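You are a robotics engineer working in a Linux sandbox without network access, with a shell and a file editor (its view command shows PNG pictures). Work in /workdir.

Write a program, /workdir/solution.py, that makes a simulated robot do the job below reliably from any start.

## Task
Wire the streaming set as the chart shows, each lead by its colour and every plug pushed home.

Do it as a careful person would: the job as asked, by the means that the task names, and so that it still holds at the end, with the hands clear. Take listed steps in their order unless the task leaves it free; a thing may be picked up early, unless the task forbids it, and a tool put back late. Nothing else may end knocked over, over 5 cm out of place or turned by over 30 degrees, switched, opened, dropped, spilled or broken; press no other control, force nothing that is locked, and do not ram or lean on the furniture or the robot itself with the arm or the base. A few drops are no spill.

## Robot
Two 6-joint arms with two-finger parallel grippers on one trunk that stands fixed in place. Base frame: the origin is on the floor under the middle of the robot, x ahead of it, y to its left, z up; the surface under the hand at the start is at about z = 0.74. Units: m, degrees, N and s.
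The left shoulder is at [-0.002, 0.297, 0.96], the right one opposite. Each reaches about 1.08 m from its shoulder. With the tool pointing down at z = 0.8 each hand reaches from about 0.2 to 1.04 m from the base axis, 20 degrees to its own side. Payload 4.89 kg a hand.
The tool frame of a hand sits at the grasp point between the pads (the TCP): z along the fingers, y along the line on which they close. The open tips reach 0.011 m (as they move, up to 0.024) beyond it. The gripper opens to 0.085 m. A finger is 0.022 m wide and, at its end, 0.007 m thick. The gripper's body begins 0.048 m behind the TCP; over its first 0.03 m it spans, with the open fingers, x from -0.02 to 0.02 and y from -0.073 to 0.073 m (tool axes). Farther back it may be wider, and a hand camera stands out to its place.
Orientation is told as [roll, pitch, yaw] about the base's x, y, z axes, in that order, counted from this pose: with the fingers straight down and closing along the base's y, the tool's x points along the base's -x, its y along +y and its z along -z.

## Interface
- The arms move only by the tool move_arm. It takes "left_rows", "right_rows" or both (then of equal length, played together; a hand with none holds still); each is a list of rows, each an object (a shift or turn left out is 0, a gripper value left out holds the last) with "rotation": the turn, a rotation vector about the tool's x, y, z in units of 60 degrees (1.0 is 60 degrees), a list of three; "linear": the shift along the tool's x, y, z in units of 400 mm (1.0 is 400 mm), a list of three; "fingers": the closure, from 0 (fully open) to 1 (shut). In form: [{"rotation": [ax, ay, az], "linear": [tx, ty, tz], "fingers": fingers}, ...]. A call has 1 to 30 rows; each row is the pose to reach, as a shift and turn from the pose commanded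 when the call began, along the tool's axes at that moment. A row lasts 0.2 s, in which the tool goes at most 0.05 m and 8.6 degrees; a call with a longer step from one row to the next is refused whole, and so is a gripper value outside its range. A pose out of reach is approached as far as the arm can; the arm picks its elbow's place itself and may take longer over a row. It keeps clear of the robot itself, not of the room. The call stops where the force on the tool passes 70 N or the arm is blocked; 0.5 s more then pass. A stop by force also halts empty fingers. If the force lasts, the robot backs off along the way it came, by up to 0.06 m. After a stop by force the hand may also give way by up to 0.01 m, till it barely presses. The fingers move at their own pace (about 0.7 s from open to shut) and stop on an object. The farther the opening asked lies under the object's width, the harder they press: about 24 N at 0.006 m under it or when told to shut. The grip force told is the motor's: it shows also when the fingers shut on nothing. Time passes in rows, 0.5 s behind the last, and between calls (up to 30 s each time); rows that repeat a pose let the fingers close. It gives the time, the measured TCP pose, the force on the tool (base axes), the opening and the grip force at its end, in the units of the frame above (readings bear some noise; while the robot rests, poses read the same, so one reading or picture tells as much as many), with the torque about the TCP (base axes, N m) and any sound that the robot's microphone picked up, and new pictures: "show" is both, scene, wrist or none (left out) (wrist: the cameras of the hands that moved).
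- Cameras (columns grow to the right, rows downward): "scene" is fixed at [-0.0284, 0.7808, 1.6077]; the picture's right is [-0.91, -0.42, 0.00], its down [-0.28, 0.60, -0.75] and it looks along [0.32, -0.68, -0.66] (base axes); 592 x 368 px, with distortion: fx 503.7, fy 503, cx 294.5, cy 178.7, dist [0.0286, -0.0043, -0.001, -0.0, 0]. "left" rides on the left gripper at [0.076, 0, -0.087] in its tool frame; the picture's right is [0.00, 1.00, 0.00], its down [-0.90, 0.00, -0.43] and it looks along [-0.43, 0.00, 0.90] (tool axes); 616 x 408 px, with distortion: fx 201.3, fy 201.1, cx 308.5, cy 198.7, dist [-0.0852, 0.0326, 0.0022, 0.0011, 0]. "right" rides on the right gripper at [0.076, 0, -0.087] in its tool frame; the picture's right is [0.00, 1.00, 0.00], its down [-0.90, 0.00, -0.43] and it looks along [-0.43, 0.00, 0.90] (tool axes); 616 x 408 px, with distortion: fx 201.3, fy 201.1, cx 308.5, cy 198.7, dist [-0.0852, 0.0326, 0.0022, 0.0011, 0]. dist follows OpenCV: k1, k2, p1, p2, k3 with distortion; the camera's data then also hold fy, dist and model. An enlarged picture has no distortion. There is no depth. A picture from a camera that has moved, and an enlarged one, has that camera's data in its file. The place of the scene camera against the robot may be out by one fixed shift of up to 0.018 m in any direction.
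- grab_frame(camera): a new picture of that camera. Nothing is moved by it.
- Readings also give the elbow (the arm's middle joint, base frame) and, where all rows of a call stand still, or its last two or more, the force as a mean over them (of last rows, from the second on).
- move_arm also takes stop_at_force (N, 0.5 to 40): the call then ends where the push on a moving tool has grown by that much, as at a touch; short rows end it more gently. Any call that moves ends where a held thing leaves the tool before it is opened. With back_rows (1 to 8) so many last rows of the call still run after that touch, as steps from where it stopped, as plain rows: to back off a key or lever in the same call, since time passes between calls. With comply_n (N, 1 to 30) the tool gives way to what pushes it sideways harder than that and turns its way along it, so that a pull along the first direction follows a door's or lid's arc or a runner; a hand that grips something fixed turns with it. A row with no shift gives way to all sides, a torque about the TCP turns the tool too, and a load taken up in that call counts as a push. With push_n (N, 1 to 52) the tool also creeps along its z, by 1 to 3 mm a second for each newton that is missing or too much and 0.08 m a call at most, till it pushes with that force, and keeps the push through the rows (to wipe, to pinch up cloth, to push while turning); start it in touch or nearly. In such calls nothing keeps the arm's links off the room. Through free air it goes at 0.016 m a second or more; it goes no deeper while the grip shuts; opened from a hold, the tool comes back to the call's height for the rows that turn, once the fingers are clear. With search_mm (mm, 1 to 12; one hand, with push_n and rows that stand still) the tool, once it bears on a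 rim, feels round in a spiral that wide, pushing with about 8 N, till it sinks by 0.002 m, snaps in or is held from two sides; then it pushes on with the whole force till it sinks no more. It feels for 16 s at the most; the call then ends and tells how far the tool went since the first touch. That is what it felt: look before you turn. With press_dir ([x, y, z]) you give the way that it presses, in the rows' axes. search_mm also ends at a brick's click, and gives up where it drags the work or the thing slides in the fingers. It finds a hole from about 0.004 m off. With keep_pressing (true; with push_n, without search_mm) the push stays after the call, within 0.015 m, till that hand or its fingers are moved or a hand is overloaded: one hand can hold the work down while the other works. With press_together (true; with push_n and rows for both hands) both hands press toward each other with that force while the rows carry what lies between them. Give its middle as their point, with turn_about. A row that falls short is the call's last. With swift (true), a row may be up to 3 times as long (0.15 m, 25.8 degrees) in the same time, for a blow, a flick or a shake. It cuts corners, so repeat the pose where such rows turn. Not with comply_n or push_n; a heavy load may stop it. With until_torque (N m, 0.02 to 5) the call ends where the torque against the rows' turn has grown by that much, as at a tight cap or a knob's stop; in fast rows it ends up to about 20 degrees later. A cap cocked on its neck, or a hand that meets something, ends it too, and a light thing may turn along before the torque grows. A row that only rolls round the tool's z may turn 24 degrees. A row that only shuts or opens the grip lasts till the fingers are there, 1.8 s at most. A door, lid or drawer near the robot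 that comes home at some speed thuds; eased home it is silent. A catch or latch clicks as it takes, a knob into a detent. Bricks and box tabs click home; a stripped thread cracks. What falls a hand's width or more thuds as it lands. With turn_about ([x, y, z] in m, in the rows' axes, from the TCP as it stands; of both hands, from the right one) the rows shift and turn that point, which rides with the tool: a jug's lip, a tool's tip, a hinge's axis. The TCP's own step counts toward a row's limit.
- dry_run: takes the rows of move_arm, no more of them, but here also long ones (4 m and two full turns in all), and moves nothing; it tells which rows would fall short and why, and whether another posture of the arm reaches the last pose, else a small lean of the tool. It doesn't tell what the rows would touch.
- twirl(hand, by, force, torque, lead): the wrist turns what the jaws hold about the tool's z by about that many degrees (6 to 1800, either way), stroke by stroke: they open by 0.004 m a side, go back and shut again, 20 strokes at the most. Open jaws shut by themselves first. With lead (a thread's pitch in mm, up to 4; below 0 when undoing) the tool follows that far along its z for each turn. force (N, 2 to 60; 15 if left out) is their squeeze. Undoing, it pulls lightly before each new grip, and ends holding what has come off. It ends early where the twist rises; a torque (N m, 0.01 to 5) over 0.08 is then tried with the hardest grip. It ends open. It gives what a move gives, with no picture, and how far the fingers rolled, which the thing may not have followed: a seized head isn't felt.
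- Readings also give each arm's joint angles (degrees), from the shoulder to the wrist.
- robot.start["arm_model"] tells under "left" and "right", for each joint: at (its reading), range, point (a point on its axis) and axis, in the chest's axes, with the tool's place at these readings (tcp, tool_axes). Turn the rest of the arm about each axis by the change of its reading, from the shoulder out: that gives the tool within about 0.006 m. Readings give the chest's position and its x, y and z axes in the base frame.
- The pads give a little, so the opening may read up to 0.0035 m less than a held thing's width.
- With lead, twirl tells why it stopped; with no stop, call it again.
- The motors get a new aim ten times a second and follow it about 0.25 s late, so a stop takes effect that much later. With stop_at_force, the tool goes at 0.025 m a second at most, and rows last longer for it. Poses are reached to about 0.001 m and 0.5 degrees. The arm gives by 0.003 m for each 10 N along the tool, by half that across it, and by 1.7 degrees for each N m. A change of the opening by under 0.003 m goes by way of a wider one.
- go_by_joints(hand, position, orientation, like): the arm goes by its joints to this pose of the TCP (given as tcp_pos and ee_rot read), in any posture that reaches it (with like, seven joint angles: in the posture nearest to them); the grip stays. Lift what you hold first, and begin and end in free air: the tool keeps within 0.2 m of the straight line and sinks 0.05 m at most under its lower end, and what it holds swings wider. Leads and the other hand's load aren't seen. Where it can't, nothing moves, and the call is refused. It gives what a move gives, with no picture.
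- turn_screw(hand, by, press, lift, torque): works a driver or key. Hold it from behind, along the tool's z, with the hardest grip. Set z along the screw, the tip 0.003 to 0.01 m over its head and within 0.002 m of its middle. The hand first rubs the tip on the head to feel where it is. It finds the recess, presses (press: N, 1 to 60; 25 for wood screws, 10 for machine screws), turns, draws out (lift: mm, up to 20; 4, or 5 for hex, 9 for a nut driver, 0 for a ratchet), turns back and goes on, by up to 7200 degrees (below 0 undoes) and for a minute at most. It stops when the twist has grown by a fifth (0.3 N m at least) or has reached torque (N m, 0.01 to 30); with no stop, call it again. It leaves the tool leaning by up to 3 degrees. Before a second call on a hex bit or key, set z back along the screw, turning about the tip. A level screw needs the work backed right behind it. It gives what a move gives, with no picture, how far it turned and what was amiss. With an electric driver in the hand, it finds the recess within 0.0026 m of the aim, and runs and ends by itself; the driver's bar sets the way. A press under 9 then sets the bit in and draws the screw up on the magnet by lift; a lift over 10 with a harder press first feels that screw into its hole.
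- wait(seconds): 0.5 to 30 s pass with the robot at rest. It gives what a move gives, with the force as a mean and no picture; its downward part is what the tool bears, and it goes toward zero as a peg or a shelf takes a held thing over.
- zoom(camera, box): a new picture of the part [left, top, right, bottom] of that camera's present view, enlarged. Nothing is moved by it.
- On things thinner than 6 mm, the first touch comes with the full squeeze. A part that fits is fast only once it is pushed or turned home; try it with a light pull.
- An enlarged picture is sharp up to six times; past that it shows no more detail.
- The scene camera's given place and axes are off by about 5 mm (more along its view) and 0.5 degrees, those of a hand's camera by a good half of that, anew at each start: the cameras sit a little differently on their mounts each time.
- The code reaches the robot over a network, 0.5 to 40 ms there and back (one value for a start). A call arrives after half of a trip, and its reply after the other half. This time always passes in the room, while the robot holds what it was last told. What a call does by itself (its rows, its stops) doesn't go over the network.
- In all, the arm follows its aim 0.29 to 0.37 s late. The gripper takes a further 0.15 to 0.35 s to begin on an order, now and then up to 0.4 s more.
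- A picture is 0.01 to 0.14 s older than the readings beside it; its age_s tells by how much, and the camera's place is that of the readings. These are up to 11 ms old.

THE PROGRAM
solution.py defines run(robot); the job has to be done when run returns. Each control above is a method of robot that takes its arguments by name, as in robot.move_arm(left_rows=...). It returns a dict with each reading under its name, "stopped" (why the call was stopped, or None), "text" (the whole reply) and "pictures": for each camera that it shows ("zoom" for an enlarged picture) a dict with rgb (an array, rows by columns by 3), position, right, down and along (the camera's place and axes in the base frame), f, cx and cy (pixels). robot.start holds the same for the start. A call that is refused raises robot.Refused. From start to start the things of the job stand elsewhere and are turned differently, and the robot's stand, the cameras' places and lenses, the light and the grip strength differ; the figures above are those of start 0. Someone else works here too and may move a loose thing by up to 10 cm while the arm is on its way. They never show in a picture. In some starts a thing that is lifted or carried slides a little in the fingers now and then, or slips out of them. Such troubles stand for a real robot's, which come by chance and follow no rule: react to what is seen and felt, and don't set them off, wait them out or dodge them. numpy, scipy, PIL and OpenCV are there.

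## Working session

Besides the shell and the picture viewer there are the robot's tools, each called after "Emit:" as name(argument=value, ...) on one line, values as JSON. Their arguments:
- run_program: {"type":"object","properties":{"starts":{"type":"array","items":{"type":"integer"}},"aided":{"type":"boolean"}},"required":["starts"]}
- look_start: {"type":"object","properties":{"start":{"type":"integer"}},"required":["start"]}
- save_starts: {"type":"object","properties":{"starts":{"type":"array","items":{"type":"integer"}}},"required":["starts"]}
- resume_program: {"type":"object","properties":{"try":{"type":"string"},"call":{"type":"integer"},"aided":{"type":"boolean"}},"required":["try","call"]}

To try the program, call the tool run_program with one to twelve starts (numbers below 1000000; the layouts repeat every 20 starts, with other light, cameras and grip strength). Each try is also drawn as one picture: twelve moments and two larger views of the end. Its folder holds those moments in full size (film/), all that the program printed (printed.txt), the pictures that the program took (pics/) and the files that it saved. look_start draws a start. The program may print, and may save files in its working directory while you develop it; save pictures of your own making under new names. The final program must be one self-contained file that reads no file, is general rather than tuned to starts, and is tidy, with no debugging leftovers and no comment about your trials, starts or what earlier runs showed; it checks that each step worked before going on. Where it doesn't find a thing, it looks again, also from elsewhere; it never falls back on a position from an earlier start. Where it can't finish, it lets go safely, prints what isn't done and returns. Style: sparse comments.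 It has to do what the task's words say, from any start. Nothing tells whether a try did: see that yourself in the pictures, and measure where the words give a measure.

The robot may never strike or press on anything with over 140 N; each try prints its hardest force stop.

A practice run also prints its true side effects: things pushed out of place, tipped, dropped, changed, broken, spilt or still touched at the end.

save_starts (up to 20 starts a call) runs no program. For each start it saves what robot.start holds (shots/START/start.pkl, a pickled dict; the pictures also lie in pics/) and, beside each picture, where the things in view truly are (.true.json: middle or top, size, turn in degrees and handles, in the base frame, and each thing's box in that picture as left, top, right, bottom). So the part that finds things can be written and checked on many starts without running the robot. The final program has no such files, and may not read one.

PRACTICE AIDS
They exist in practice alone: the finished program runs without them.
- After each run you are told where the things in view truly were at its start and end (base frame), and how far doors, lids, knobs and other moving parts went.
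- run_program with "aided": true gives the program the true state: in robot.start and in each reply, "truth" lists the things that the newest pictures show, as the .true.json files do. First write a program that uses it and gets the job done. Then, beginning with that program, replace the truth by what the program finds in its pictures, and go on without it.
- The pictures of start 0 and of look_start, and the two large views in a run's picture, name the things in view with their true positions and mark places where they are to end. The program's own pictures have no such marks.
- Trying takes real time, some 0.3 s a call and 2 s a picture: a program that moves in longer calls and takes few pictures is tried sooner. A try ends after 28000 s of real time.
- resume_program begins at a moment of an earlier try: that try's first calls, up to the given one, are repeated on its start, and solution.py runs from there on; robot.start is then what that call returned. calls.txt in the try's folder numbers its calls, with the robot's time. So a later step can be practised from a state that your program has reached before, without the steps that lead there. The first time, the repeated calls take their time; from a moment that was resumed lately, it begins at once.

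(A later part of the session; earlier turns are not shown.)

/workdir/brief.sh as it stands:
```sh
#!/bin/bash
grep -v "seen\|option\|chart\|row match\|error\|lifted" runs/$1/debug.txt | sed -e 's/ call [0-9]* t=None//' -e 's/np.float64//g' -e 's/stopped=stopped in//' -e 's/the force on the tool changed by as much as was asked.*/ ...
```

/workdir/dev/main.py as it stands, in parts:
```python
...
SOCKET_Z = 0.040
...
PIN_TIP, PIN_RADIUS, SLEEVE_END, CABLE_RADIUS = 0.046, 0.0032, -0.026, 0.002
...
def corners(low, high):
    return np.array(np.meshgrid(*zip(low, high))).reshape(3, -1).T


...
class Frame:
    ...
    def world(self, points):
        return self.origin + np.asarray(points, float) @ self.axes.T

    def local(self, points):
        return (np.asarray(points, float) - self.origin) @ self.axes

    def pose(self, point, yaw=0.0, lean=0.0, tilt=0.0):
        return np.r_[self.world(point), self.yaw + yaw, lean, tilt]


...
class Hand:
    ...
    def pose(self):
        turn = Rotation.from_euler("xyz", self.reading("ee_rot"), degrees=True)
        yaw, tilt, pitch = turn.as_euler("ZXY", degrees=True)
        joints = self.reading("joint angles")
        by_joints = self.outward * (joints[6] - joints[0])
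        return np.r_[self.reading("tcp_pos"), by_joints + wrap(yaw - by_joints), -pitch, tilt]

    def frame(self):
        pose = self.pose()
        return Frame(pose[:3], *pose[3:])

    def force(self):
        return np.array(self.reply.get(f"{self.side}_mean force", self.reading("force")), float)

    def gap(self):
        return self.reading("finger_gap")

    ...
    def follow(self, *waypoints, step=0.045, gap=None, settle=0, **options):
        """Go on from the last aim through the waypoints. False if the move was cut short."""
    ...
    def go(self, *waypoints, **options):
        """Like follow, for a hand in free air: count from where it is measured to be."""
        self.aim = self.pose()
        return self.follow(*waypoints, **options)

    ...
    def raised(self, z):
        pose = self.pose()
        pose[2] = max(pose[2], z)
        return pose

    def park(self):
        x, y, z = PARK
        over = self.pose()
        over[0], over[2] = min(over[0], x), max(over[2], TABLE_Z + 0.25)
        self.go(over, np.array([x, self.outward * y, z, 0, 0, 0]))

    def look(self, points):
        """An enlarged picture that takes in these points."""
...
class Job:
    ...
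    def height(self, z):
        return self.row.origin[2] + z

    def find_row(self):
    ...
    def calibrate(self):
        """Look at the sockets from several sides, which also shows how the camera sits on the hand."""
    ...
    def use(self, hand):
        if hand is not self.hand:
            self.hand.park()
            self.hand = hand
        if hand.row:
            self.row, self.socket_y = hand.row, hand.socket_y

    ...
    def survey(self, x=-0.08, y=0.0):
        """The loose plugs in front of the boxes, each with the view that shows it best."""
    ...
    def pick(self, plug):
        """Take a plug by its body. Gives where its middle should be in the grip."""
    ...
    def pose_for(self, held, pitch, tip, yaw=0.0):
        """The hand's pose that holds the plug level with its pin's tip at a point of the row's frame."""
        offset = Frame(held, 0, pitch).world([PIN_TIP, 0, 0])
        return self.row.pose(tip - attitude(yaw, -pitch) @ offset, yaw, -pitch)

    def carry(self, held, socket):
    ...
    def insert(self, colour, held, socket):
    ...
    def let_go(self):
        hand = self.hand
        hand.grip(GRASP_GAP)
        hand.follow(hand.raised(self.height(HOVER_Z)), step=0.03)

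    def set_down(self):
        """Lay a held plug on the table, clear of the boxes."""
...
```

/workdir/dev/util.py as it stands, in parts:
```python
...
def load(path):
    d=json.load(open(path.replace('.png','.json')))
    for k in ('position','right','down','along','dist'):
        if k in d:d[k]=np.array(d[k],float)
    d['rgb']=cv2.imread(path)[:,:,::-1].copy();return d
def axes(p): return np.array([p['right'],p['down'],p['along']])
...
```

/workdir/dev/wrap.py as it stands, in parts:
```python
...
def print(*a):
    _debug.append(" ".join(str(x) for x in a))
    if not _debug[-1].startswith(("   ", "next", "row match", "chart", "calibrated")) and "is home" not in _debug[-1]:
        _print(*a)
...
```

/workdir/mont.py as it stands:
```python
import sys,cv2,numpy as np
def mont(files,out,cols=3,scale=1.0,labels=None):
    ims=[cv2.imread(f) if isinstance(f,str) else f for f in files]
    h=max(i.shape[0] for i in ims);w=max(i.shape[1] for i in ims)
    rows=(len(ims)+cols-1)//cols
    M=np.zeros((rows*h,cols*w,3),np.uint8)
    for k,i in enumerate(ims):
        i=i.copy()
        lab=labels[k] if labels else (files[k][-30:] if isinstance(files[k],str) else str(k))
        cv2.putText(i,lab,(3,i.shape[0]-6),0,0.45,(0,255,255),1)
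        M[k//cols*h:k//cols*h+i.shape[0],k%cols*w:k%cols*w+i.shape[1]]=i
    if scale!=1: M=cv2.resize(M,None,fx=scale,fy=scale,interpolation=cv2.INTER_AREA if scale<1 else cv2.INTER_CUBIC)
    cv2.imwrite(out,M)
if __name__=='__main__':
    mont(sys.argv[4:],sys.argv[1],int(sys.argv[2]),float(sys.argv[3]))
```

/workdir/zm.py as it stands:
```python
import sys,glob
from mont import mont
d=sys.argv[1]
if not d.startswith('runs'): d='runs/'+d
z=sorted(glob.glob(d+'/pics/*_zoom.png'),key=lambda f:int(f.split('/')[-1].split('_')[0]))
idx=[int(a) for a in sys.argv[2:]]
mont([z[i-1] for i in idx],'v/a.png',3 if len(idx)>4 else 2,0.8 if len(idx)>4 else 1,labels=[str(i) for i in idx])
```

```bash
cd /workdir && python3 - <<'EOF'
import sys,pickle,numpy as np
sys.path.insert(0,'dev')
import main as M
from scipy.spatial.transform import Rotation as Ro
np.set_printoptions(suppress=True,precision=2,linewidth=200)
s,l=pickle.load(open('runs/009_start12/log.pkl','rb'))
last=None;out=[]
for n,kw,r in l:
    if n=='move_arm': last=r
    if n=='zoom' and kw['camera']=='left':
        p=r['pictures']['zoom'];R=Ro.from_euler('xyz',last['left_ee_rot'],degrees=True).as_matrix()@M.FINGERS_DOWN
        A=np.array([p['right'],p['down'],p['along']])
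        out.append(np.r_[(np.array(p['position'])-last['left_tcp_pos'])@R*1000,(np.array(last['left_tcp_pos'])-p['position'])@A.T*1000, p['position']])
out=np.array(out);print(out[:14]);print(out.std(0))
print(l[20][2]['text']); print(l[21][2]['text'])
print({k:v for k,v in l[21][2]['pictures'].items()})
EOF
./brief.sh 009_start10 | grep -v "gripped\|grasp\|entered True\|pushed True" | sed -n 18,50p
```

```text
[[ 76.6    0.36 -86.47  -0.43  32.09 110.98   0.39   0.09   0.9 ]
 [ 76.98   0.26 -86.49  -0.26  32.39 111.16   0.46   0.13   0.92]
 [ 76.2    0.4  -85.97  -0.44  31.94 110.35   0.5   -0.06   0.98]
 [ 76.48   0.26 -86.5   -0.29  31.9  110.96   0.45  -0.26   0.92]
 [ 76.7    0.5  -86.3   -0.63  32.16 110.9    0.4   -0.21   0.9 ]
 [ 76.85   0.54 -86.51  -0.69  32.24 111.12   0.4   -0.06   0.99]
 [ 76.22   0.75 -86.17  -0.76  31.89 110.54   0.43  -0.06   1.12]
 [ 76.2    0.75 -86.07  -0.76  31.87 110.45   0.43  -0.06   1.12]
 [ 76.05   0.13 -85.97  -0.23  31.52 110.36   0.54   0.12   0.95]
 [ 76.3    0.6  -86.07  -0.69  31.93 110.49   0.43   0.16   0.89]
 [ 76.19   0.35 -86.39  -0.56  31.8  110.71   0.43  -0.06   1.12]
 [ 76.19   0.55 -86.39  -0.74  31.79 110.71   0.43  -0.06   1.12]
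 [ 76.23   0.51 -86.17  -0.53  31.9  110.53   0.46   0.16   0.95]
 [ 76.4    0.45 -86.03  -0.6   32.01 110.52   0.43   0.16   0.89]]
[0.24 0.22 0.16 0.23 0.24 0.18 0.03 0.1  0.1 ]
time_s: 34.7
left_tcp_pos: [0.5823, -0.0637, 0.8999]
left_ee_rot: [-0.3, -5.0, -0.1]
left_force: [0.4, 0.1, 1.0]
left_mean force: [-0.2, 0.03, 0.0]
left_torque: [-0.02, 0.03, 0.02]
left_finger_gap: 0.085
left_finger_force: 0.0
left_joint angles: [32.8, 33.6, 0.0, 83.8, 121.8, 92.4, 32.5]
left_elbow: [0.2531, 0.2867, 1.3143]
right_tcp_pos: [0.5206, -0.3729, 1.2826]
right_ee_rot: [0.0, 0.2, 0.1]
right_force: [1.0, 0.4, 0.4]
right_mean force: [0.11, 0.1, -0.04]
right_torque: [0.0, 0.0, 0.02]
right_finger_gap: 0.0856
right_finger_force: 0.1
right_joint angles: [-11.0, -3.0, 0.0, 71.9, 68.7, 90.0, -11.1]
right_elbow: [0.0407, -0.4083, 1.3859]
left joints allow a turn about the tool's z of: [200.0, -140.0]
chest position: [-0.0, -0.0001, 0.96]
chest axes: [[1.0, 0.0, 0.0], [0.0, 1.0, 0.0], [0.0, 0.0, 1.0]]
3.09 times; it has an f, cx and cy of its own
{'zoom': {'position': array([ 0.5 , -0.06,  0.98]), 'right': array([ 0.,  1., -0.]), 'down': array([0.86, 0.  , 0.51]), 'along': array([ 0.51, -0.01, -0.86]), 'f': 621.3, 'cx': 311.8, 'cy': 299.0, 'age_s': 0.04}}
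red plug is home in socket 1 119.1
{ 26 27} next: red 3 left
{ 28}    sighted [-0.1457 -0.0974] -84 1.25
   carried 0.016 [ 0.26 -0.27 -0.45] None
{ 29}    held [ 0.0044  0.     -0.0208] (array([ 0.0036247 ,  0.        , -0.02081653]), 0.0)
red plug is home in socket 4 145.3
{ 30 31} next: yellow 7 left
{ 32}    sighted [-0.1966 -0.2495] -90 1.27
   carried 0.016 [ 0.15  0.47 -0.35] None
{ 33}    held [ 0.0027  0.     -0.0179] (array([ 0.00167654,  0.        , -0.0178802 ]), 0.0)
yellow plug is home in socket 8 170.6
{ 34 35} next: yellow 4 left
{ 36}    sighted [-0.2318  0.0746] 107 1.26
   carried 0.0163 [ 0.46  0.07 -0.2 ] None
{ 37}    held [ 0.0042  0.     -0.0213] (array([-0.00783656,  0.        , -0.02132987]), 0.0)
   pushed False [-0.0029  0.0002  0.0002 -0.1096 -0.5     0.    ] [-19.73   2.93   4.09]
   pushed False [-0.0029  0.0002  0.0002 -0.1096 -0.5     0.    ] [-26.2    2.64   5.16]
   pushed False [-0.0029  0.0002  0.0002 -0.1096 -0.5     0.    ] [-30.34   2.7    5.37]
yellow plug: the plug did not snap in
   [call 139  row 8 (left hand): touch
{ 38 39} next: yellow 4 left
{ 40}    sighted [-0.0918 -0.0098] 26 1.14
   carried 0.0155 [ 0.33 -0.16 -0.28] None
{ 41}    held [ 0.0027  0.     -0.0185] (array([-0.00084145,  0.        , -0.0185059 ]), 0.0)
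   [call 155  row 5 (left hand): touch
   entered False [-0.0065 -0.0001 -0.0011 -0.0093  0.1     0.2   ] [-1.7  0.5  0.1]
yellow plug: the pin did not enter
   [call 158  row 7 (left hand): touch
{ 42 43} next: yellow 4 right
{ 44}    sighted [-0.0798 -0.0166] 18 1.12
   carried 0.016 [ 0.48  0.16 -0.09] None
{ 45}    held [ 0.0023  0.     -0.021 ] (array([ 0.01826004,  0.        , -0.02101162]), 0.0)
   pushed False [-0.0097  0.0001 -0.0059  0.2732 -1.2    -0.2999] [-35.38  -2.05  -5.84]
```

```bash
cd /workdir && ls shots/0 shots/0/pics; python3 - <<'EOF'
import json,glob,numpy as np
for s in range(20):
    T={}
    for f in glob.glob(f'shots/{s}/pics/*.true.json'):
        d=json.load(open(f))
        d=d if isinstance(d,list) else d.get('things',d)
        for t in d: T[(t['name'],tuple(t.get('centre',[0])))]=t
    kb=[k[1] for k in T if k[0]=='keycap box']; yk=[k[1] for k in T if k[0]=='yellow keycap']
    o=np.array([kb[0][0]-0.025,kb[0][1]+0.37]) if kb else np.array([yk[0][0],yk[0][1]-0.33])
    line=f'{s:2d} o={o.round(3)} '
    for c in ('red','green','blue','yellow'):
        P=sorted([tuple(np.round((np.array(k[1][:2])-o)*100).astype(int)) for k in T if k[0]==c+' plug'],key=lambda p:-p[1])
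        line+=f' {c[0]}:'+' '.join('(%3d,%3d)'%p for p in P)
    print(line)
EOF
```

```text
shots/0:
pics
start.pkl

shots/0/pics:
000_left.json
000_left.png
000_left.true.json
000_right.json
000_right.png
000_right.true.json
000_scene.json
000_scene.png
000_scene.true.json
 0 o=[ 0.52  -0.115]  r:( -4, 11) (-12,-30) g:(-19, 31) (-26,-10) b:(-13, 21) ( -7,-20) y:(-18, 18) (-21,-24)
 1 o=[ 0.47  -0.015]  r:( -5, 10) (-10,-30) g:(-19, 31) (-16,-10) b:( -9, 21) ( -6,-20) y:(-16, 11) (-24,-30)
 2 o=[0.57  0.035]  r:(-14, 15) (-14,-27) g:(-21, 13) (-22,-29) b:(-10, 26) (-11,-16) y:(-18, 13) (-18,-28)
 3 o=[ 0.47  -0.065]  r:(-12, 12) (-18,-30) g:(-25,-20) b:( -4, 11) ( -9,-30) y:(-12, 24) (-11,-18)
 4 o=[ 0.47  -0.015]  r:(-14, 11) ( -9,-31) g:(-18, 31) (-21,-11) b:(-13, 26) ( -8,-16) y:(-19, 10) (-20,-31)
 5 o=[0.52  0.035]  r:(-12, 22) (-13,-20) g:(-23, 25) (-23,-17) b:( -7, 23) ( -9,-18) y:( -6, 13) ( -5,-28)
 6 o=[ 0.47  -0.115]  r:(-12, 10) (-10,-32) g:(-23, 19) (-22,-23) b:( -8, 20) ( -3,-21) y:(-23, 30) (-19,-12)
 7 o=[ 0.47  -0.115]  r:( -3, 17) ( -4,-25) g:(-22,-23) b:(-12, 23) ( -8,-18) y:(-15, 13) (-12,-28)
 8 o=[ 0.47  -0.115]  r:(-12, 18) (-13,-24) g:(-24, 12) (-22,-29) b:( -8, 15) ( -6,-27) y:(-21, 26) (-20,-16)
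 9 o=[ 0.47  -0.065]  r:(-10, 12) (-13,-30) g:(-24, 23) (-24,-19) b:( -6, 24) ( -8,-17) y:(-15, 28) (-17,-14)
10 o=[ 0.57  -0.065]  r:(-13, 20) (-13,-22) g:(-21, 30) (-24,-11) b:( -4, 23) ( -7,-19) y:(-23, 16) (-20,-26)
11 o=[ 0.52  -0.015]  r:(-12, 21) (-12,-20) g:(-22, 29) (-19,-13) b:( -6, 13) ( -4,-28) y:(-18, 15) (-22,-27)
12 o=[ 0.57  -0.065]  r:( -3, 24) ( -3,-18) g:(-23, 21) (-21,-21) b:(-11, 16) (-10,-26) y:(-15, 18) (-14,-24)
13 o=[ 0.47  -0.065]  r:(-12, 12) ( -4,-29) g:(-23, 19) (-25,-22) b:( -7, 21) ( -4,-20) y:(-18, 26) (-16,-16)
14 o=[ 0.57  -0.065]  r:(-13, 17) (-13,-24) g:(-24, 14) (-25,-28) b:( -8, 27) ( -4,-15) y:(-16, 16) (-17,-25)
15 o=[ 0.52  -0.015]  r:(-12, 22) ( -3,-18) g:(-25, 18) (-24,-24) b:( -6, 13) (-13,-27) y:(-20, 29) (-19,-13)
16 o=[ 0.52  -0.115]  r:(-12, 14) (-12,-28) g:(-22, 11) (-24,-31) b:(-12, 27) ( -4,-14) y:(-17, 22) (-16,-19)
17 o=[ 0.52  -0.015]  r:( -4, 23) ( -4,-18) g:(-22, 20) (-24,-22) b:( -8, 11) ( -7,-31) y:(-12, 22) (-11,-20)
18 o=[0.57  0.085]  r:(-13, 16) (-13,-26) g:(-21, 10) (-23,-31) b:( -6, 16) ( -8,-26) y:(-20, 22) (-18,-20)
19 o=[0.62  0.085]  r:( -3, 17) ( -3,-24) g:(-23, 23) (-22,-19) b:( -8, 12) (-12,-29) y:(-17, 29) (-16,-13)
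```

```bash
cd /workdir && python3 zm.py 009_start10 34 35 36 37 38 39 40 41 45 ; cp v/a.png v/b.png; ./brief.sh 009_start3 | grep -v "gripped\|entered True\|pushed True" | sed -n 14,62p
```

```text
blue plug is home in socket 6 98.5
{ 22 23} next: yellow 7 left
{ 24}    sighted [-0.1125 -0.1695] -87 1.06
   grasp Grasp(cost=0.312, tilt=0, slide=0.026, height=0.0047)
   carried 0.016 [ 0.18 -0.02  0.08] None
{ 25}    held [ 0.0034  0.     -0.0202] (array([ 0.00284785,  0.        , -0.0201582 ]), 0.0)
yellow plug is home in socket 8 126.9
{ 26 27} next: yellow 4 left
{ 28}    sighted [-0.1079  0.1073] 77 1.25
   grasp Grasp(cost=0.0, tilt=0, slide=0, height=0.0047)
   [call 90  row 6 (left hand): touch
   touched at [-0.0016  0.0001  0.0048  0.0947  0.1     0.1   ] [0.3, 0.0, 1.0]
yellow plug: the fingers met something
{ 29 30} next: yellow 4 right
{ 31}    sighted [-0.1075  0.1079] 81 1.21
   grasp Grasp(cost=0.1, tilt=0, slide=0, height=0.0047)
   carried 0.0174 [ 0.38  0.13 -0.3 ] None
yellow plug: the plug sits askew
   [call 106  row 9 (right hand): touch
{ 32 33} next: yellow 4 right
{ 34}    sighted [-0.078  -0.0107] 16 1.29
   grasp Grasp(cost=0.0, tilt=0, slide=0, height=0.002)
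   carried 0.016 [ 0.33  0.26 -0.08] None
{ 35}    held [ 0.0011  0.     -0.0185] (array([-0.00077019,  0.        , -0.01852561]), 0.0)
yellow plug is home in socket 5 194.4
{ 36 37} next: red 0 right
{ 38}    sighted [-0.1269  0.0793] 78 1.3
   grasp Grasp(cost=0.0, tilt=0, slide=0, height=0.002)
   carried 0.016 [ 0.19 -0.02 -0.34] None
{ 39}    held [ 0.0021  0.     -0.0192] (array([ 0.00036132,  0.        , -0.01923036]), 0.0)
red plug is home in socket 1 221.0
{ 40 41} next: red 3 left
{ 42}    sighted [-0.1653 -0.1178] -99 1.02
   grasp Grasp(cost=0.42100000000000004, tilt=0, slide=0.008, height=0.0047)
   carried 0.016 [  0.52 -37.29  -2.56] None
{ 43}    held [ 0.0025  0.     -0.0209] (array([-0.00707509,  0.        , -0.02093793]), 0.0)
   [call 159  row 6 (left hand): touch
   entered False [-0.0091 -0.0132  0.0021 -1.3027 -0.1    -1.6   ] [ -3.  -33.2  -2.4]
red plug: the pin did not enter
   [call 162  row 6 (left hand): touch
{ 44 45} next: red 3 left
{ 46}    sighted [-0.099 -0.046] -49 1.27
   grasp Grasp(cost=0.29200000000000004, tilt=0, slide=-0.016, height=0.0047)
   carried 0.016 [ 0.06 -0.12 -0.15] None
{ 47}    held [ 0.0027  0.     -0.0213] (array([ 0.00163916,  0.        , -0.02125032]), 0.0)
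   pushed False [-0.0024 -0.0002  0.0002 -0.1107 -1.      0.3   ] [-23.75   1.38   7.28]
   pushed False [-0.0022 -0.0002  0.0003 -0.1117 -1.2     0.2999] [-26.96   0.59   5.46]
   pushed False [-0.0019 -0.0001  0.0008 -0.2138 -1.6     0.2999] [-35.59   0.04   7.19]
red plug: the plug did not snap in
```

View /workdir/v/b.png

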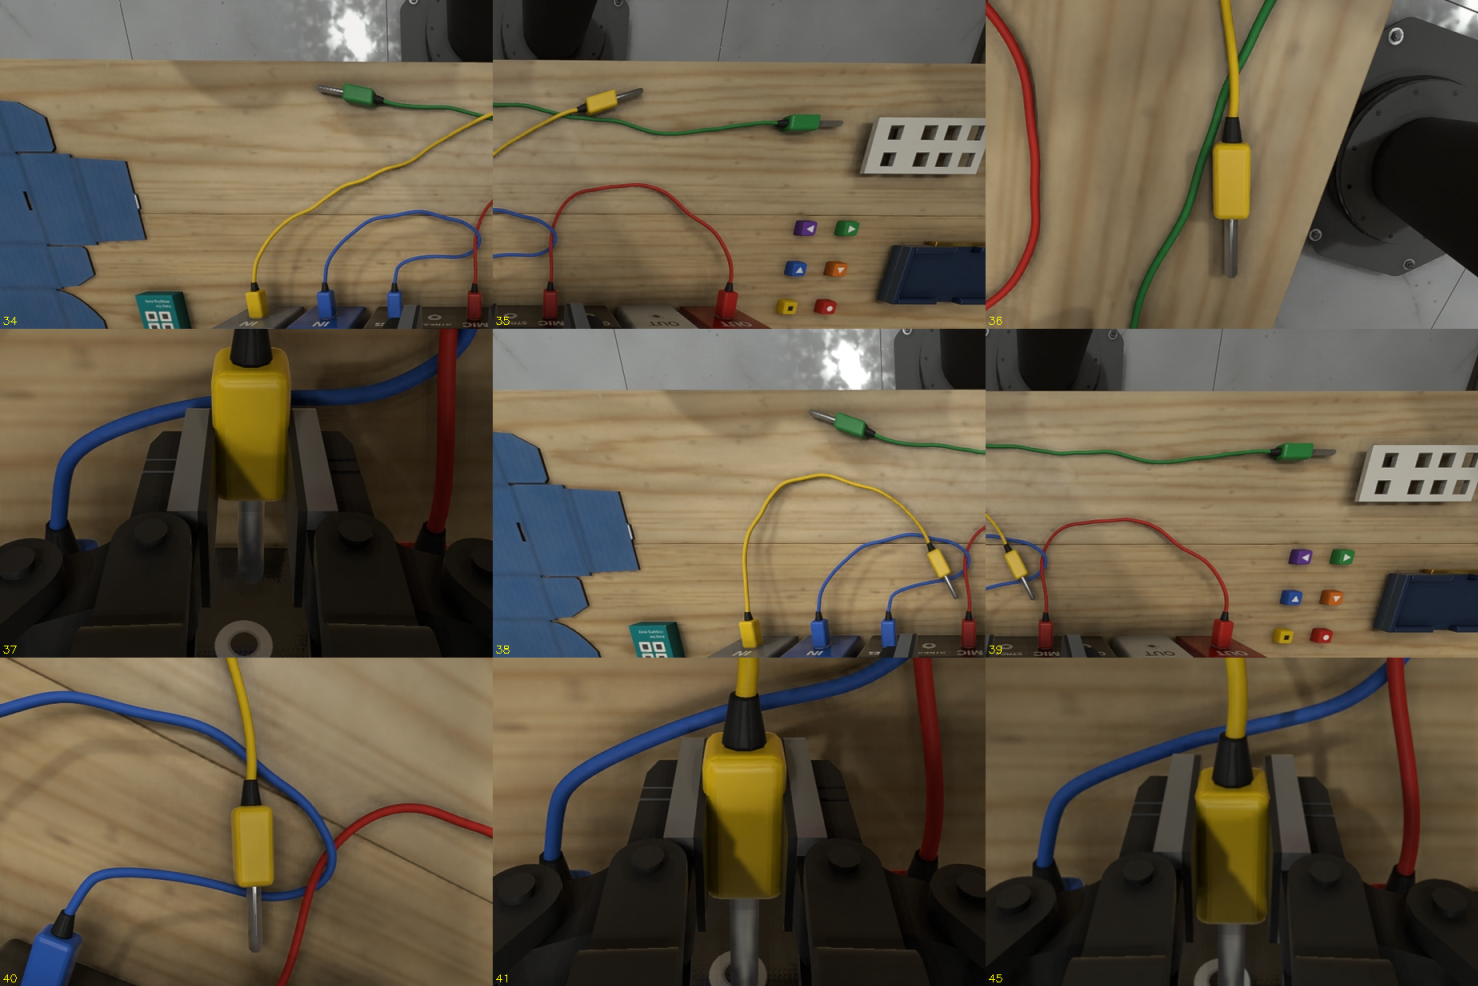

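```bash
cd /workdir && cat > dev/e1.py <<'EOF'


def run(robot):
    job = Job(robot)
    job.hands[1].park(); job.hands[0].park()
    job.find_row(); job.chart = ('red', 'green', 'green', 'red', 'yellow', 'blue', 'blue', 'yellow')
    seen = job.survey()
    plug = min([p for p, _ in seen if p.colour == 'yellow'], key=lambda p: job.row.local(p.frame.origin)[1])
    held = job.pick(plug); job.carry(held, 7)
    hand = job.hand; y = job.socket_y[7]
    def state(tag):
        hand.look(hand.frame().world(held + corners((-0.034, -0.012, -0.008), (0.05, 0.012, 0.008))))
        tip = job.row.local(hand.frame().world(held + [PIN_TIP, 0, 0])) - [0, y, SOCKET_Z]
        t = hand.reply['text'].splitlines()
        print('   ', tag, 'tip', (tip * 1000).round(1), 'F', hand.force(), 'gap', hand.gap(), 't', hand.reply['time_s'], hand.reply['stopped'], [l for l in t if not l.startswith(('left', 'right', 'chest', 'time'))])
    mode = int(robot.start['left_tcp_pos'][0] * 1e4) % 2
    for dy, dz, how in [(0, 0, 's'), (0.002, 0, 'c'), (0, -0.002, 'c'), (0.003, 0, 'c'), (0.003, 0, 's'), (0, 0.003, 's'), (0, -0.0045, 's'), (-0.004, 0.003, 's'), (0.0, 0.007, 's')]:
        at = lambda d: job.pose_for(held, 0, np.array([d, y + dy, SOCKET_Z + dz]))
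        hand.go(at(-0.014), settle=1); hand.go(at(-0.004), settle=2)
        print('   TEST', dy, dz, how)
        if how == 's':
            hand.follow(hand.aim, settle=1, push_n=20, search_mm=8, press_dir=[-1, 0, 0])
        else:
            hand.follow(at(0.012), step=0.003, comply_n=3, stop_at_force=16)
        state('in')
        hand.aim = hand.pose()
        back = hand.pose(); back[:3] += job.row.axes[:, 0] * (-0.012 - job.row.local(hand.frame().world(held + [PIN_TIP, 0, 0]))[0])
        first = hand.aim + (back - hand.aim) * 0.004 / np.linalg.norm((back - hand.aim)[:3])
        hand.follow(first, settle=2)
        print('    pull 4mm', hand.force())
        hand.follow(back, step=0.005, settle=2)
        state('out')
    hand.go(at(-0.06)); job.set_down(); job.let_go()
EOF
cat dev/main.py dev/e1.py dev/wrap.py > solution.py
```

```text
(no output)
```

Emit:
run_program(starts=[2,18], aided=true)

```text
start 2: the program ran to its end; ended at 151 s after 94 calls; force stops 0; side effects: none; picture: runs/010_start2/film.png
truly, at the start (base frame, m): red lead middle [0.432, -0.026, 0.743]; red plug middle [0.434, 0.183, 0.748], turned 118.0 degrees; red plug middle [0.43, -0.235, 0.748], turned 106.0 degrees; green lead middle [0.354, -0.042, 0.743]; green plug middle [0.355, 0.167, 0.748], turned 100.0 degrees; green plug middle [0.352, -0.251, 0.748], turned 106.0 degrees; blue lead middle [0.469, 0.082, 0.743]; blue plug middle [0.474, 0.291, 0.748], turned 94.0 degrees; blue plug middle [0.464, -0.127, 0.748], turned 120.0 degrees; yellow lead middle [0.393, -0.04, 0.743]; yellow plug middle [0.394, 0.169, 0.748], turned 95.0 degrees; yellow plug middle [0.393, -0.249, 0.748], turned 117.0 degrees; yellow keycap middle [0.57, 0.365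, 0.746], turned -90.0 degrees; silver knob middle [0.625, 0.39, 0.748], turned -90.0 degrees; blue keycap middle [0.52, 0.365, 0.746], turned -90.0 degrees; red keycap middle [0.57, 0.415, 0.746], turned -90.0 degrees
truly, at the end (base frame, m): red lead middle [0.432, -0.026, 0.743]; red plug middle [0.434, 0.183, 0.748], turned 118.0 degrees; red plug middle [0.43, -0.235, 0.748], turned -116.0 degrees; green lead middle [0.354, -0.042, 0.743]; green plug middle [0.355, 0.167, 0.748], turned 96.0 degrees; green plug middle [0.352, -0.251, 0.748], turned 114.0 degrees; blue lead middle [0.469, 0.082, 0.743]; blue plug middle [0.474, 0.291, 0.748], turned 94.0 degrees; blue plug middle [0.464, -0.127, 0.748], turned 120.0 degrees; yellow lead middle [0.372, -0.071, 0.746]; yellow plug middle [0.391, 0.128, 0.748], turned -149.0 degrees; yellow plug middle [0.472, -0.205, 0.748], turned 164.0 degrees; blue mailer left inner wall middle [0.441, -0.368, 0.741], turned to -0.0 degrees (shut 90.0, open 0.0); keycap box middle [0.595, -0.335, 0.748], turned -90.0 degrees; blue mailer left wall top middle [0.441, -0.399, 0.741], turned to -0.0 degrees (shut 90.0, open 0.0); blue mailer left outer wall middle [0.441, -0.431, 0.741], turned to -0.0 degrees (shut 90.0, open 0.0)
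truly, parts that move: blue mailer left inner wall turns from 90 (shut) to 0 (open) degrees: -0 at the start, -0 to -0 on the way, -0 at the end; blue mailer left wall top turns from 90 (shut) to 0 (open) degrees: -0 at the start, -0 to -0 on the way, -0 at the end; blue mailer left back ear turns from 90 (shut) to 0 (open) degrees: 0 at the start, 0 to 0 on the way, 0 at the end; blue mailer left outer wall turns from 90 (shut) to 0 (open) degrees: -0 at the start, -0 to -0 on the way, -0 at the end; blue mailer left front ear turns from 90 (shut) to 0 (open) degrees: -0 at the start, -0 to -0 on the way, -0 at the end

start 18: the program ran to its end; ended at 146 s after 94 calls; force stops 0; side effects: none; picture: runs/010_start18/film.png
truly, at the start (base frame, m): red lead middle [0.437, 0.036, 0.743]; red plug middle [0.435, 0.245, 0.748], turned 119.0 degrees; red plug middle [0.439, -0.173, 0.748], turned 107.0 degrees; green lead middle [0.349, -0.019, 0.743]; green plug middle [0.362, 0.189, 0.748], turned 97.0 degrees; green plug middle [0.336, -0.228, 0.748], turned 103.0 degrees; blue lead middle [0.499, 0.033, 0.743]; blue plug middle [0.509, 0.242, 0.748], turned 93.0 degrees; blue plug middle [0.489, -0.175, 0.748], turned 119.0 degrees; yellow lead middle [0.377, 0.096, 0.743]; yellow plug middle [0.37, 0.305, 0.748], turned 97.0 degrees; yellow plug middle [0.385, -0.112, 0.748], turned 120.0 degrees; silver knob middle [0.625, 0.44, 0.748], turned -90.0 degrees; yellow keycap middle [0.57, 0.415, 0.746], turned -90.0 degrees; red keycap middle [0.57, 0.465, 0.746], turned -90.0 degrees; blue keycap middle [0.52, 0.415, 0.746], turned -90.0 degrees
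truly, at the end (base frame, m): red lead middle [0.437, 0.035, 0.743]; red plug middle [0.435, 0.245, 0.748], turned -102.0 degrees; red plug middle [0.438, -0.174, 0.748], turned -71.0 degrees; green lead middle [0.348, -0.021, 0.743]; green plug middle [0.364, 0.186, 0.748], turned 94.0 degrees; green plug middle [0.336, -0.229, 0.748], turned 99.0 degrees; blue lead middle [0.499, 0.033, 0.743]; blue plug middle [0.509, 0.242, 0.748], turned 64.0 degrees; blue plug middle [0.489, -0.176, 0.748], turned -137.0 degrees; yellow lead middle [0.374, -0.027, 0.745]; yellow plug middle [0.392, 0.171, 0.748], turned 40.0 degrees; yellow plug middle [0.476, -0.144, 0.755], turned -82.0 degrees; blue mailer left inner wall middle [0.441, -0.318, 0.741], turned to -0.0 degrees (shut 90.0, open 0.0); keycap box middle [0.595, -0.285, 0.748], turned -90.0 degrees; blue mailer left wall top middle [0.441, -0.349, 0.741], turned to -0.0 degrees (shut 90.0, open 0.0); blue mailer left outer wall middle [0.441, -0.381, 0.741], turned to -0.0 degrees (shut 90.0, open 0.0)
truly, parts that move: blue mailer left inner wall turns from 90 (shut) to 0 (open) degrees: -0 at the start, -0 to -0 on the way, -0 at the end; blue mailer left wall top turns from 90 (shut) to 0 (open) degrees: -0 at the start, -0 to -0 on the way, -0 at the end; blue mailer left back ear turns from 90 (shut) to 0 (open) degrees: 0 at the start, 0 to 0 on the way, 0 at the end; blue mailer left outer wall turns from 90 (shut) to 0 (open) degrees: -0 at the start, -0 to -0 on the way, -0 at the end; blue mailer left front ear turns from 90 (shut) to 0 (open) degrees: -0 at the start, -0 to -0 on the way, -0 at the end
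```

```bash
cd /workdir; for s in 2 18; do grep -v "zoom\|seen\|\[call" runs/010_start$s/debug.txt | sed -n '/TEST/,$p' | cut -c1-330; done
```

```text
   TEST 0 0 s
    in tip [20.8  0.8 -0.3] F [-6.42  0.75  0.4 ] gap 0.016 t 50.3 stopped in row 2 (left hand): it sank and bears again, or is held from two sides; the commanded pose is now the measured one ['the left tool went since the first touch: [0.0086, -0.0003, 0.001]', 'stopped in row 2 (left hand): it sank and bears again, or is held 
    pull 4mm [ 7.74 -0.95 -1.53]
    out tip [-12.1   0.4  -0. ] F [ 0.08  0.11 -0.38] gap 0.016 t 53.7 None []
   TEST 0.002 0 c
    in tip [11.2  0.9 -0.1] F [-2.8 -3.2 -1. ] gap 0.016 t 57.7 None []
    pull 4mm [ 1.42 -3.02 -0.52]
    out tip [-10.8   2.3  -0.4] F [-0.2   0.06 -0.16] gap 0.016 t 60.7 None []
   TEST 0 -0.002 c
    in tip [11.7  0.9 -0.2] F [-1.2  3.1  1.1] gap 0.016 t 64.8 None []
    pull 4mm [ 0.91  2.52 -0.14]
    out tip [-12.    0.2  -1.4] F [-0.53  0.23 -0.14] gap 0.016 t 67.8 None []
   TEST 0.003 0 c
    in tip [10.4  1.2 -0.1] F [-1.4 -4.7  0.8] gap 0.016 t 71.8 None []
    pull 4mm [ 2.85 -6.34 -2.68]
    out tip [-9.9  1.5  1.7] F [-0.3  -0.02 -0.17] gap 0.016 t 74.8 None []
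   TEST 0.003 0 s
    in tip [24.6  0.9 -0.4] F [-5.11 -1.83  0.88] gap 0.016 t 83.2 stopped in row 2 (left hand): it sank and bears again, or is held from two sides; the commanded pose is now the measured one ['the left tool went since the first touch: [0.0125, -0.0002, 0.0009]', 'stopped in row 2 (left hand): it sank and bears again, or is held
    pull 4mm [11.53 -3.17 -4.07]
    out tip [-13.    1.2   0.8] F [ 0.13  0.23 -0.05] gap 0.016 t 86.8 None []
   TEST 0 0.003 s
    in tip [20.9  0.8 -0.5] F [-5.94  0.62 -0.31] gap 0.016 t 93.5 stopped in row 2 (left hand): it sank and bears again, or is held from two sides; the commanded pose is now the measured one ['the left tool went since the first touch: [0.0182, 0.0003, 0.0001]', 'stopped in row 2 (left hand): it sank and bears again, or is held 
    pull 4mm [ 6.57 -1.12 -1.91]
    out tip [-10.7   1.7  -1. ] F [-0.06  0.44 -0.25] gap 0.016 t 96.9 None []
   TEST 0 -0.0045 s
    in tip [26.5  1.  -0.8] F [-7.77  0.31  1.41] gap 0.016 t 106.7 stopped in row 2 (left hand): it sank and bears again, or is held from two sides; the commanded pose is now the measured one ['the left tool went since the first touch: [0.0254, 0.0001, 0.0052]', 'stopped in row 2 (left hand): it sank and bears again, or is held
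    pull 4mm [ 7.28  0.17 -0.57]
    out tip [-11.3   1.3  -0.9] F [ 0.   -0.27 -0.16] gap 0.016 t 110.3 None []
   TEST -0.004 0.003 s
    in tip [20.2  0.9 -0.6] F [-9.    0.85  0.46] gap 0.016 t 121.4 stopped in row 2 (left hand): it sank and bears again, or is held from two sides; the commanded pose is now the measured one ['the left tool went since the first touch: [0.0193, 0.0038, -0.0019]', 'stopped in row 2 (left hand): it sank and bears again, or is hel
    pull 4mm [ 6.62 -1.19 -2.26]
    out tip [-12.    0.2  -1.9] F [-0.17  0.04 -0.1 ] gap 0.016 t 124.8 None []
   TEST 0.0 0.007 s
    in tip [19.1  0.9 -0.5] F [-7.98  0.22  0.1 ] gap 0.016 t 141.2 stopped in row 2 (left hand): it sank and bears again, or is held from two sides; the commanded pose is now the measured one ['the left tool went since the first touch: [0.0185, 0.0002, -0.0065]', 'stopped in row 2 (left hand): it sank and bears again, or is hel
    pull 4mm [ 8.44 -0.71 -2.27]
    out tip [-11.6   0.6  -1.1] F [-0.08  0.14  0.33] gap 0.016 t 144.6 None []
   TEST 0 0 s
    in tip [20.9  0.7 -0.1] F [-4.71  1.76  1.18] gap 0.0159 t 49.6 stopped in row 2 (left hand): it sank and bears again, or is held from two sides; the commanded pose is now the measured one ['the left tool went since the first touch: [0.0089, 0.0, 0.0009]', 'stopped in row 2 (left hand): it sank and bears again, or is held fr
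    pull 4mm [ 8.7  -1.97 -2.21]
    out tip [-10.8   0.1  -0.5] F [-0.37  0.07 -0.21] gap 0.0159 t 53.2 None []
   TEST 0.002 0 c
    in tip [11.3  0.7  0.1] F [-2.9 -1.8  2.3] gap 0.0159 t 57.4 None []
    pull 4mm [ 1.52 -3.39  0.91]
    out tip [-11.5   1.   -1. ] F [-0.17  0.19 -0.17] gap 0.0159 t 60.5 None []
   TEST 0 -0.002 c
    in tip [ 4.8  0.9 -0.3] F [0.9 0.6 1.6] gap 0.0159 t 64.7 stopped in row 6 (left hand): the force on the tool changed by as much as was asked; the commanded pose now lies on the row's line, as far along as the tool got ["stopped in row 6 (left hand): the force on the tool changed by as much as was asked; the commanded pose n
    pull 4mm [ 0.13  0.01 -0.37]
    out tip [-12.7   0.8  -1.3] F [0.17 0.05 0.03] gap 0.0159 t 67.7 None []
   TEST 0.003 0 c
    in tip [10.1  1.2  0.1] F [-2.5 -4.9  1.4] gap 0.0159 t 71.9 None []
    pull 4mm [ 1.96 -4.58 -1.05]
    out tip [-10.6   3.1   0.2] F [-0.16  0.2  -0.4 ] gap 0.0159 t 75.0 None []
   TEST 0.003 0 s
    in tip [21.3  0.7 -0.3] F [-4.55 -1.96  1.2 ] gap 0.0159 t 83.0 stopped in row 2 (left hand): it sank and bears again, or is held from two sides; the commanded pose is now the measured one ['the left tool went since the first touch: [0.0091, -0.0003, 0.0006]', 'stopped in row 2 (left hand): it sank and bears again, or is hel
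    pull 4mm [ 7.95 -1.9  -1.35]
    out tip [-12.4   0.6  -1.4] F [-0.01 -0.07 -0.41] gap 0.0159 t 86.5 None []
   TEST 0 0.003 s
    in tip [19.8  0.9 -0.1] F [-5.33  0.4  -0.72] gap 0.0159 t 93.2 stopped in row 2 (left hand): it sank and bears again, or is held from two sides; the commanded pose is now the measured one ['the left tool went since the first touch: [0.0168, -0.0003, -0.0003]', 'stopped in row 2 (left hand): it sank and bears again, or is he
    pull 4mm [ 7.56 -0.99 -2.62]
    out tip [-10.8   1.1  -1.3] F [-0.05 -0.13 -0.05] gap 0.0159 t 96.8 None []
   TEST 0 -0.0045 s
    in tip [21.5  0.7 -0.1] F [-6.74  0.29  1.4 ] gap 0.0159 t 106.0 stopped in row 2 (left hand): it sank and bears again, or is held from two sides; the commanded pose is now the measured one ['the left tool went since the first touch: [0.0204, 0.0021, 0.0055]', 'stopped in row 2 (left hand): it sank and bears again, or is hel
    pull 4mm [ 8.76 -1.81 -2.01]
    out tip [-11.8   0.4   0.4] F [ 0.    0.1  -0.01] gap 0.0159 t 109.5 None []
   TEST -0.004 0.003 s
    in tip [19.4  1.  -0.3] F [-8.16  0.76  0.35] gap 0.0159 t 118.3 stopped in row 2 (left hand): it sank and bears again, or is held from two sides; the commanded pose is now the measured one ['the left tool went since the first touch: [0.0183, 0.003, -0.0008]', 'stopped in row 2 (left hand): it sank and bears again, or is hel
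    pull 4mm [10.11 -0.43 -3.3 ]
    out tip [-11.4   0.6  -0.7] F [ 0.05 -0.09 -0.1 ] gap 0.0159 t 121.9 None []
   TEST 0.0 0.007 s
    in tip [19.6  0.7 -0.4] F [-8.4   0.59  0.51] gap 0.0159 t 135.2 stopped in row 2 (left hand): it sank and bears again, or is held from two sides; the commanded pose is now the measured one ['the left tool went since the first touch: [0.0189, 0.0004, -0.005]', 'stopped in row 2 (left hand): it sank and bears again, or is hel
    pull 4mm [ 8.53 -2.01 -2.15]
    out tip [-12.2   1.4  -0.9] F [-0.04  0.4  -0.17] gap 0.0159 t 138.8 None []
```

```bash
cd /workdir && cat > dev/e2.py <<'EOF'


def run(robot):
    job = Job(robot)
    job.hands[1].park(); job.hands[0].park()
    job.hand = job.hands[1]; job.find_row(); job.use(job.hands[0]); job.calibrate()
    job.chart = ('red', 'green', 'green', 'red', 'yellow', 'blue', 'blue', 'yellow')
    def shot(tag):
        robot.grab_frame(camera='scene'); 
        r = robot.grab_frame(camera=job.hand.side)
        print('   ', tag, job.hand.force(), job.hand.reply['stopped'], [(job.row.local(t['centre']).round(3), t.get('tilt')) for t in r['truth'] if t['name'] == colour + ' plug'])
    for colour, socket, end, kind in [('blue', 6, -1, 'plain'), ('blue', 5, 1, 'high'), ('yellow', 7, -1, 'plain'), ('yellow', 4, 1, 'plain'),
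                                 ('red', 0, 1, 'lay'), ('red', 3, -1, 'plain'), ('green', 1, 1, 'lay'), ('green', 2, -1, 'high')]:
        seen = job.survey()
        plug = max([p for p, _ in seen if p.colour == colour], key=lambda p: end * job.row.local(p.frame.origin)[1])
        y = job.socket_y[socket]
        if kind == 'lay': job.use(job.hands[1])
        print('next:', colour, socket, kind)
        held = job.pick(plug); hand = job.hand
        P = lambda x, y, z, yaw: job.row.pose([x, y, z - held[2]], yaw)
        x0, y0, _ = job.row.local(hand.pose()[:3]); yaw0 = hand.pose()[3]
        hand.follow(hand.raised(job.height(0.05) - held[2]), step=0.02)
        opt = dict(step=0.02, stop_at_force=5, settle=1)
        if kind == 'high':
            hand.go(P(min(x0, -0.1), y0, 0.12, yaw0), P(-0.14, y + 0.03 * np.sign(y), 0.2, 0), **opt); shot('high')
        if kind == 'lay':
            hand.go(P(min(x0, -0.14), 0.28, 0.12, 90), **opt); shot('pull')
            hand.go(P(-0.17, 0.25, 0.3, 90), **opt); shot('z30')
            T = 0.03 if colour == 'red' else -0.02
            hand.go(P(-0.19, T + 0.09, 0.44, 100), **opt); shot('z44')
            hand.go(P(-0.19, T + 0.09, 0.36, 100), **opt); shot('z36')
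            hand.go(P(-0.2, y - 0.05, 0.25, 75), **opt); shot('z25')
            hand.go(P(-0.16, y - 0.01, 0.14, 30), **opt); shot('z14')
        hand.go(P(-0.09, y, 0.062, 0), **opt); shot('stage')
        hand.look(hand.frame().world(held + corners((-0.034, -0.012, -0.008), (0.05, 0.012, 0.008))))
        print('   held', held.round(4))
        at = lambda d: job.pose_for(held, 0, np.array([d, y, SOCKET_Z]))
        hand.go(at(-0.014), at(-0.004), settle=2)
        hand.follow(hand.aim, settle=1, push_n=20, search_mm=8, press_dir=[-1, 0, 0])
        p = hand.pose(); p[:3] += job.row.axes[:, 0] * (0.036 - job.row.local(hand.frame().world(held + [PIN_TIP, 0, 0]))[0])
        hand.go(p, step=0.005, settle=2)
        print('   push', 'snap' in hand.reply['text'], hand.force())
        hand.follow(hand.pose(), settle=1)
        job.let_go(); job.home.add(socket)
    job.survey(); job.hand.park()
EOF
cat dev/main.py dev/e2.py dev/wrap.py > solution.py
```

```text
(no output)
```

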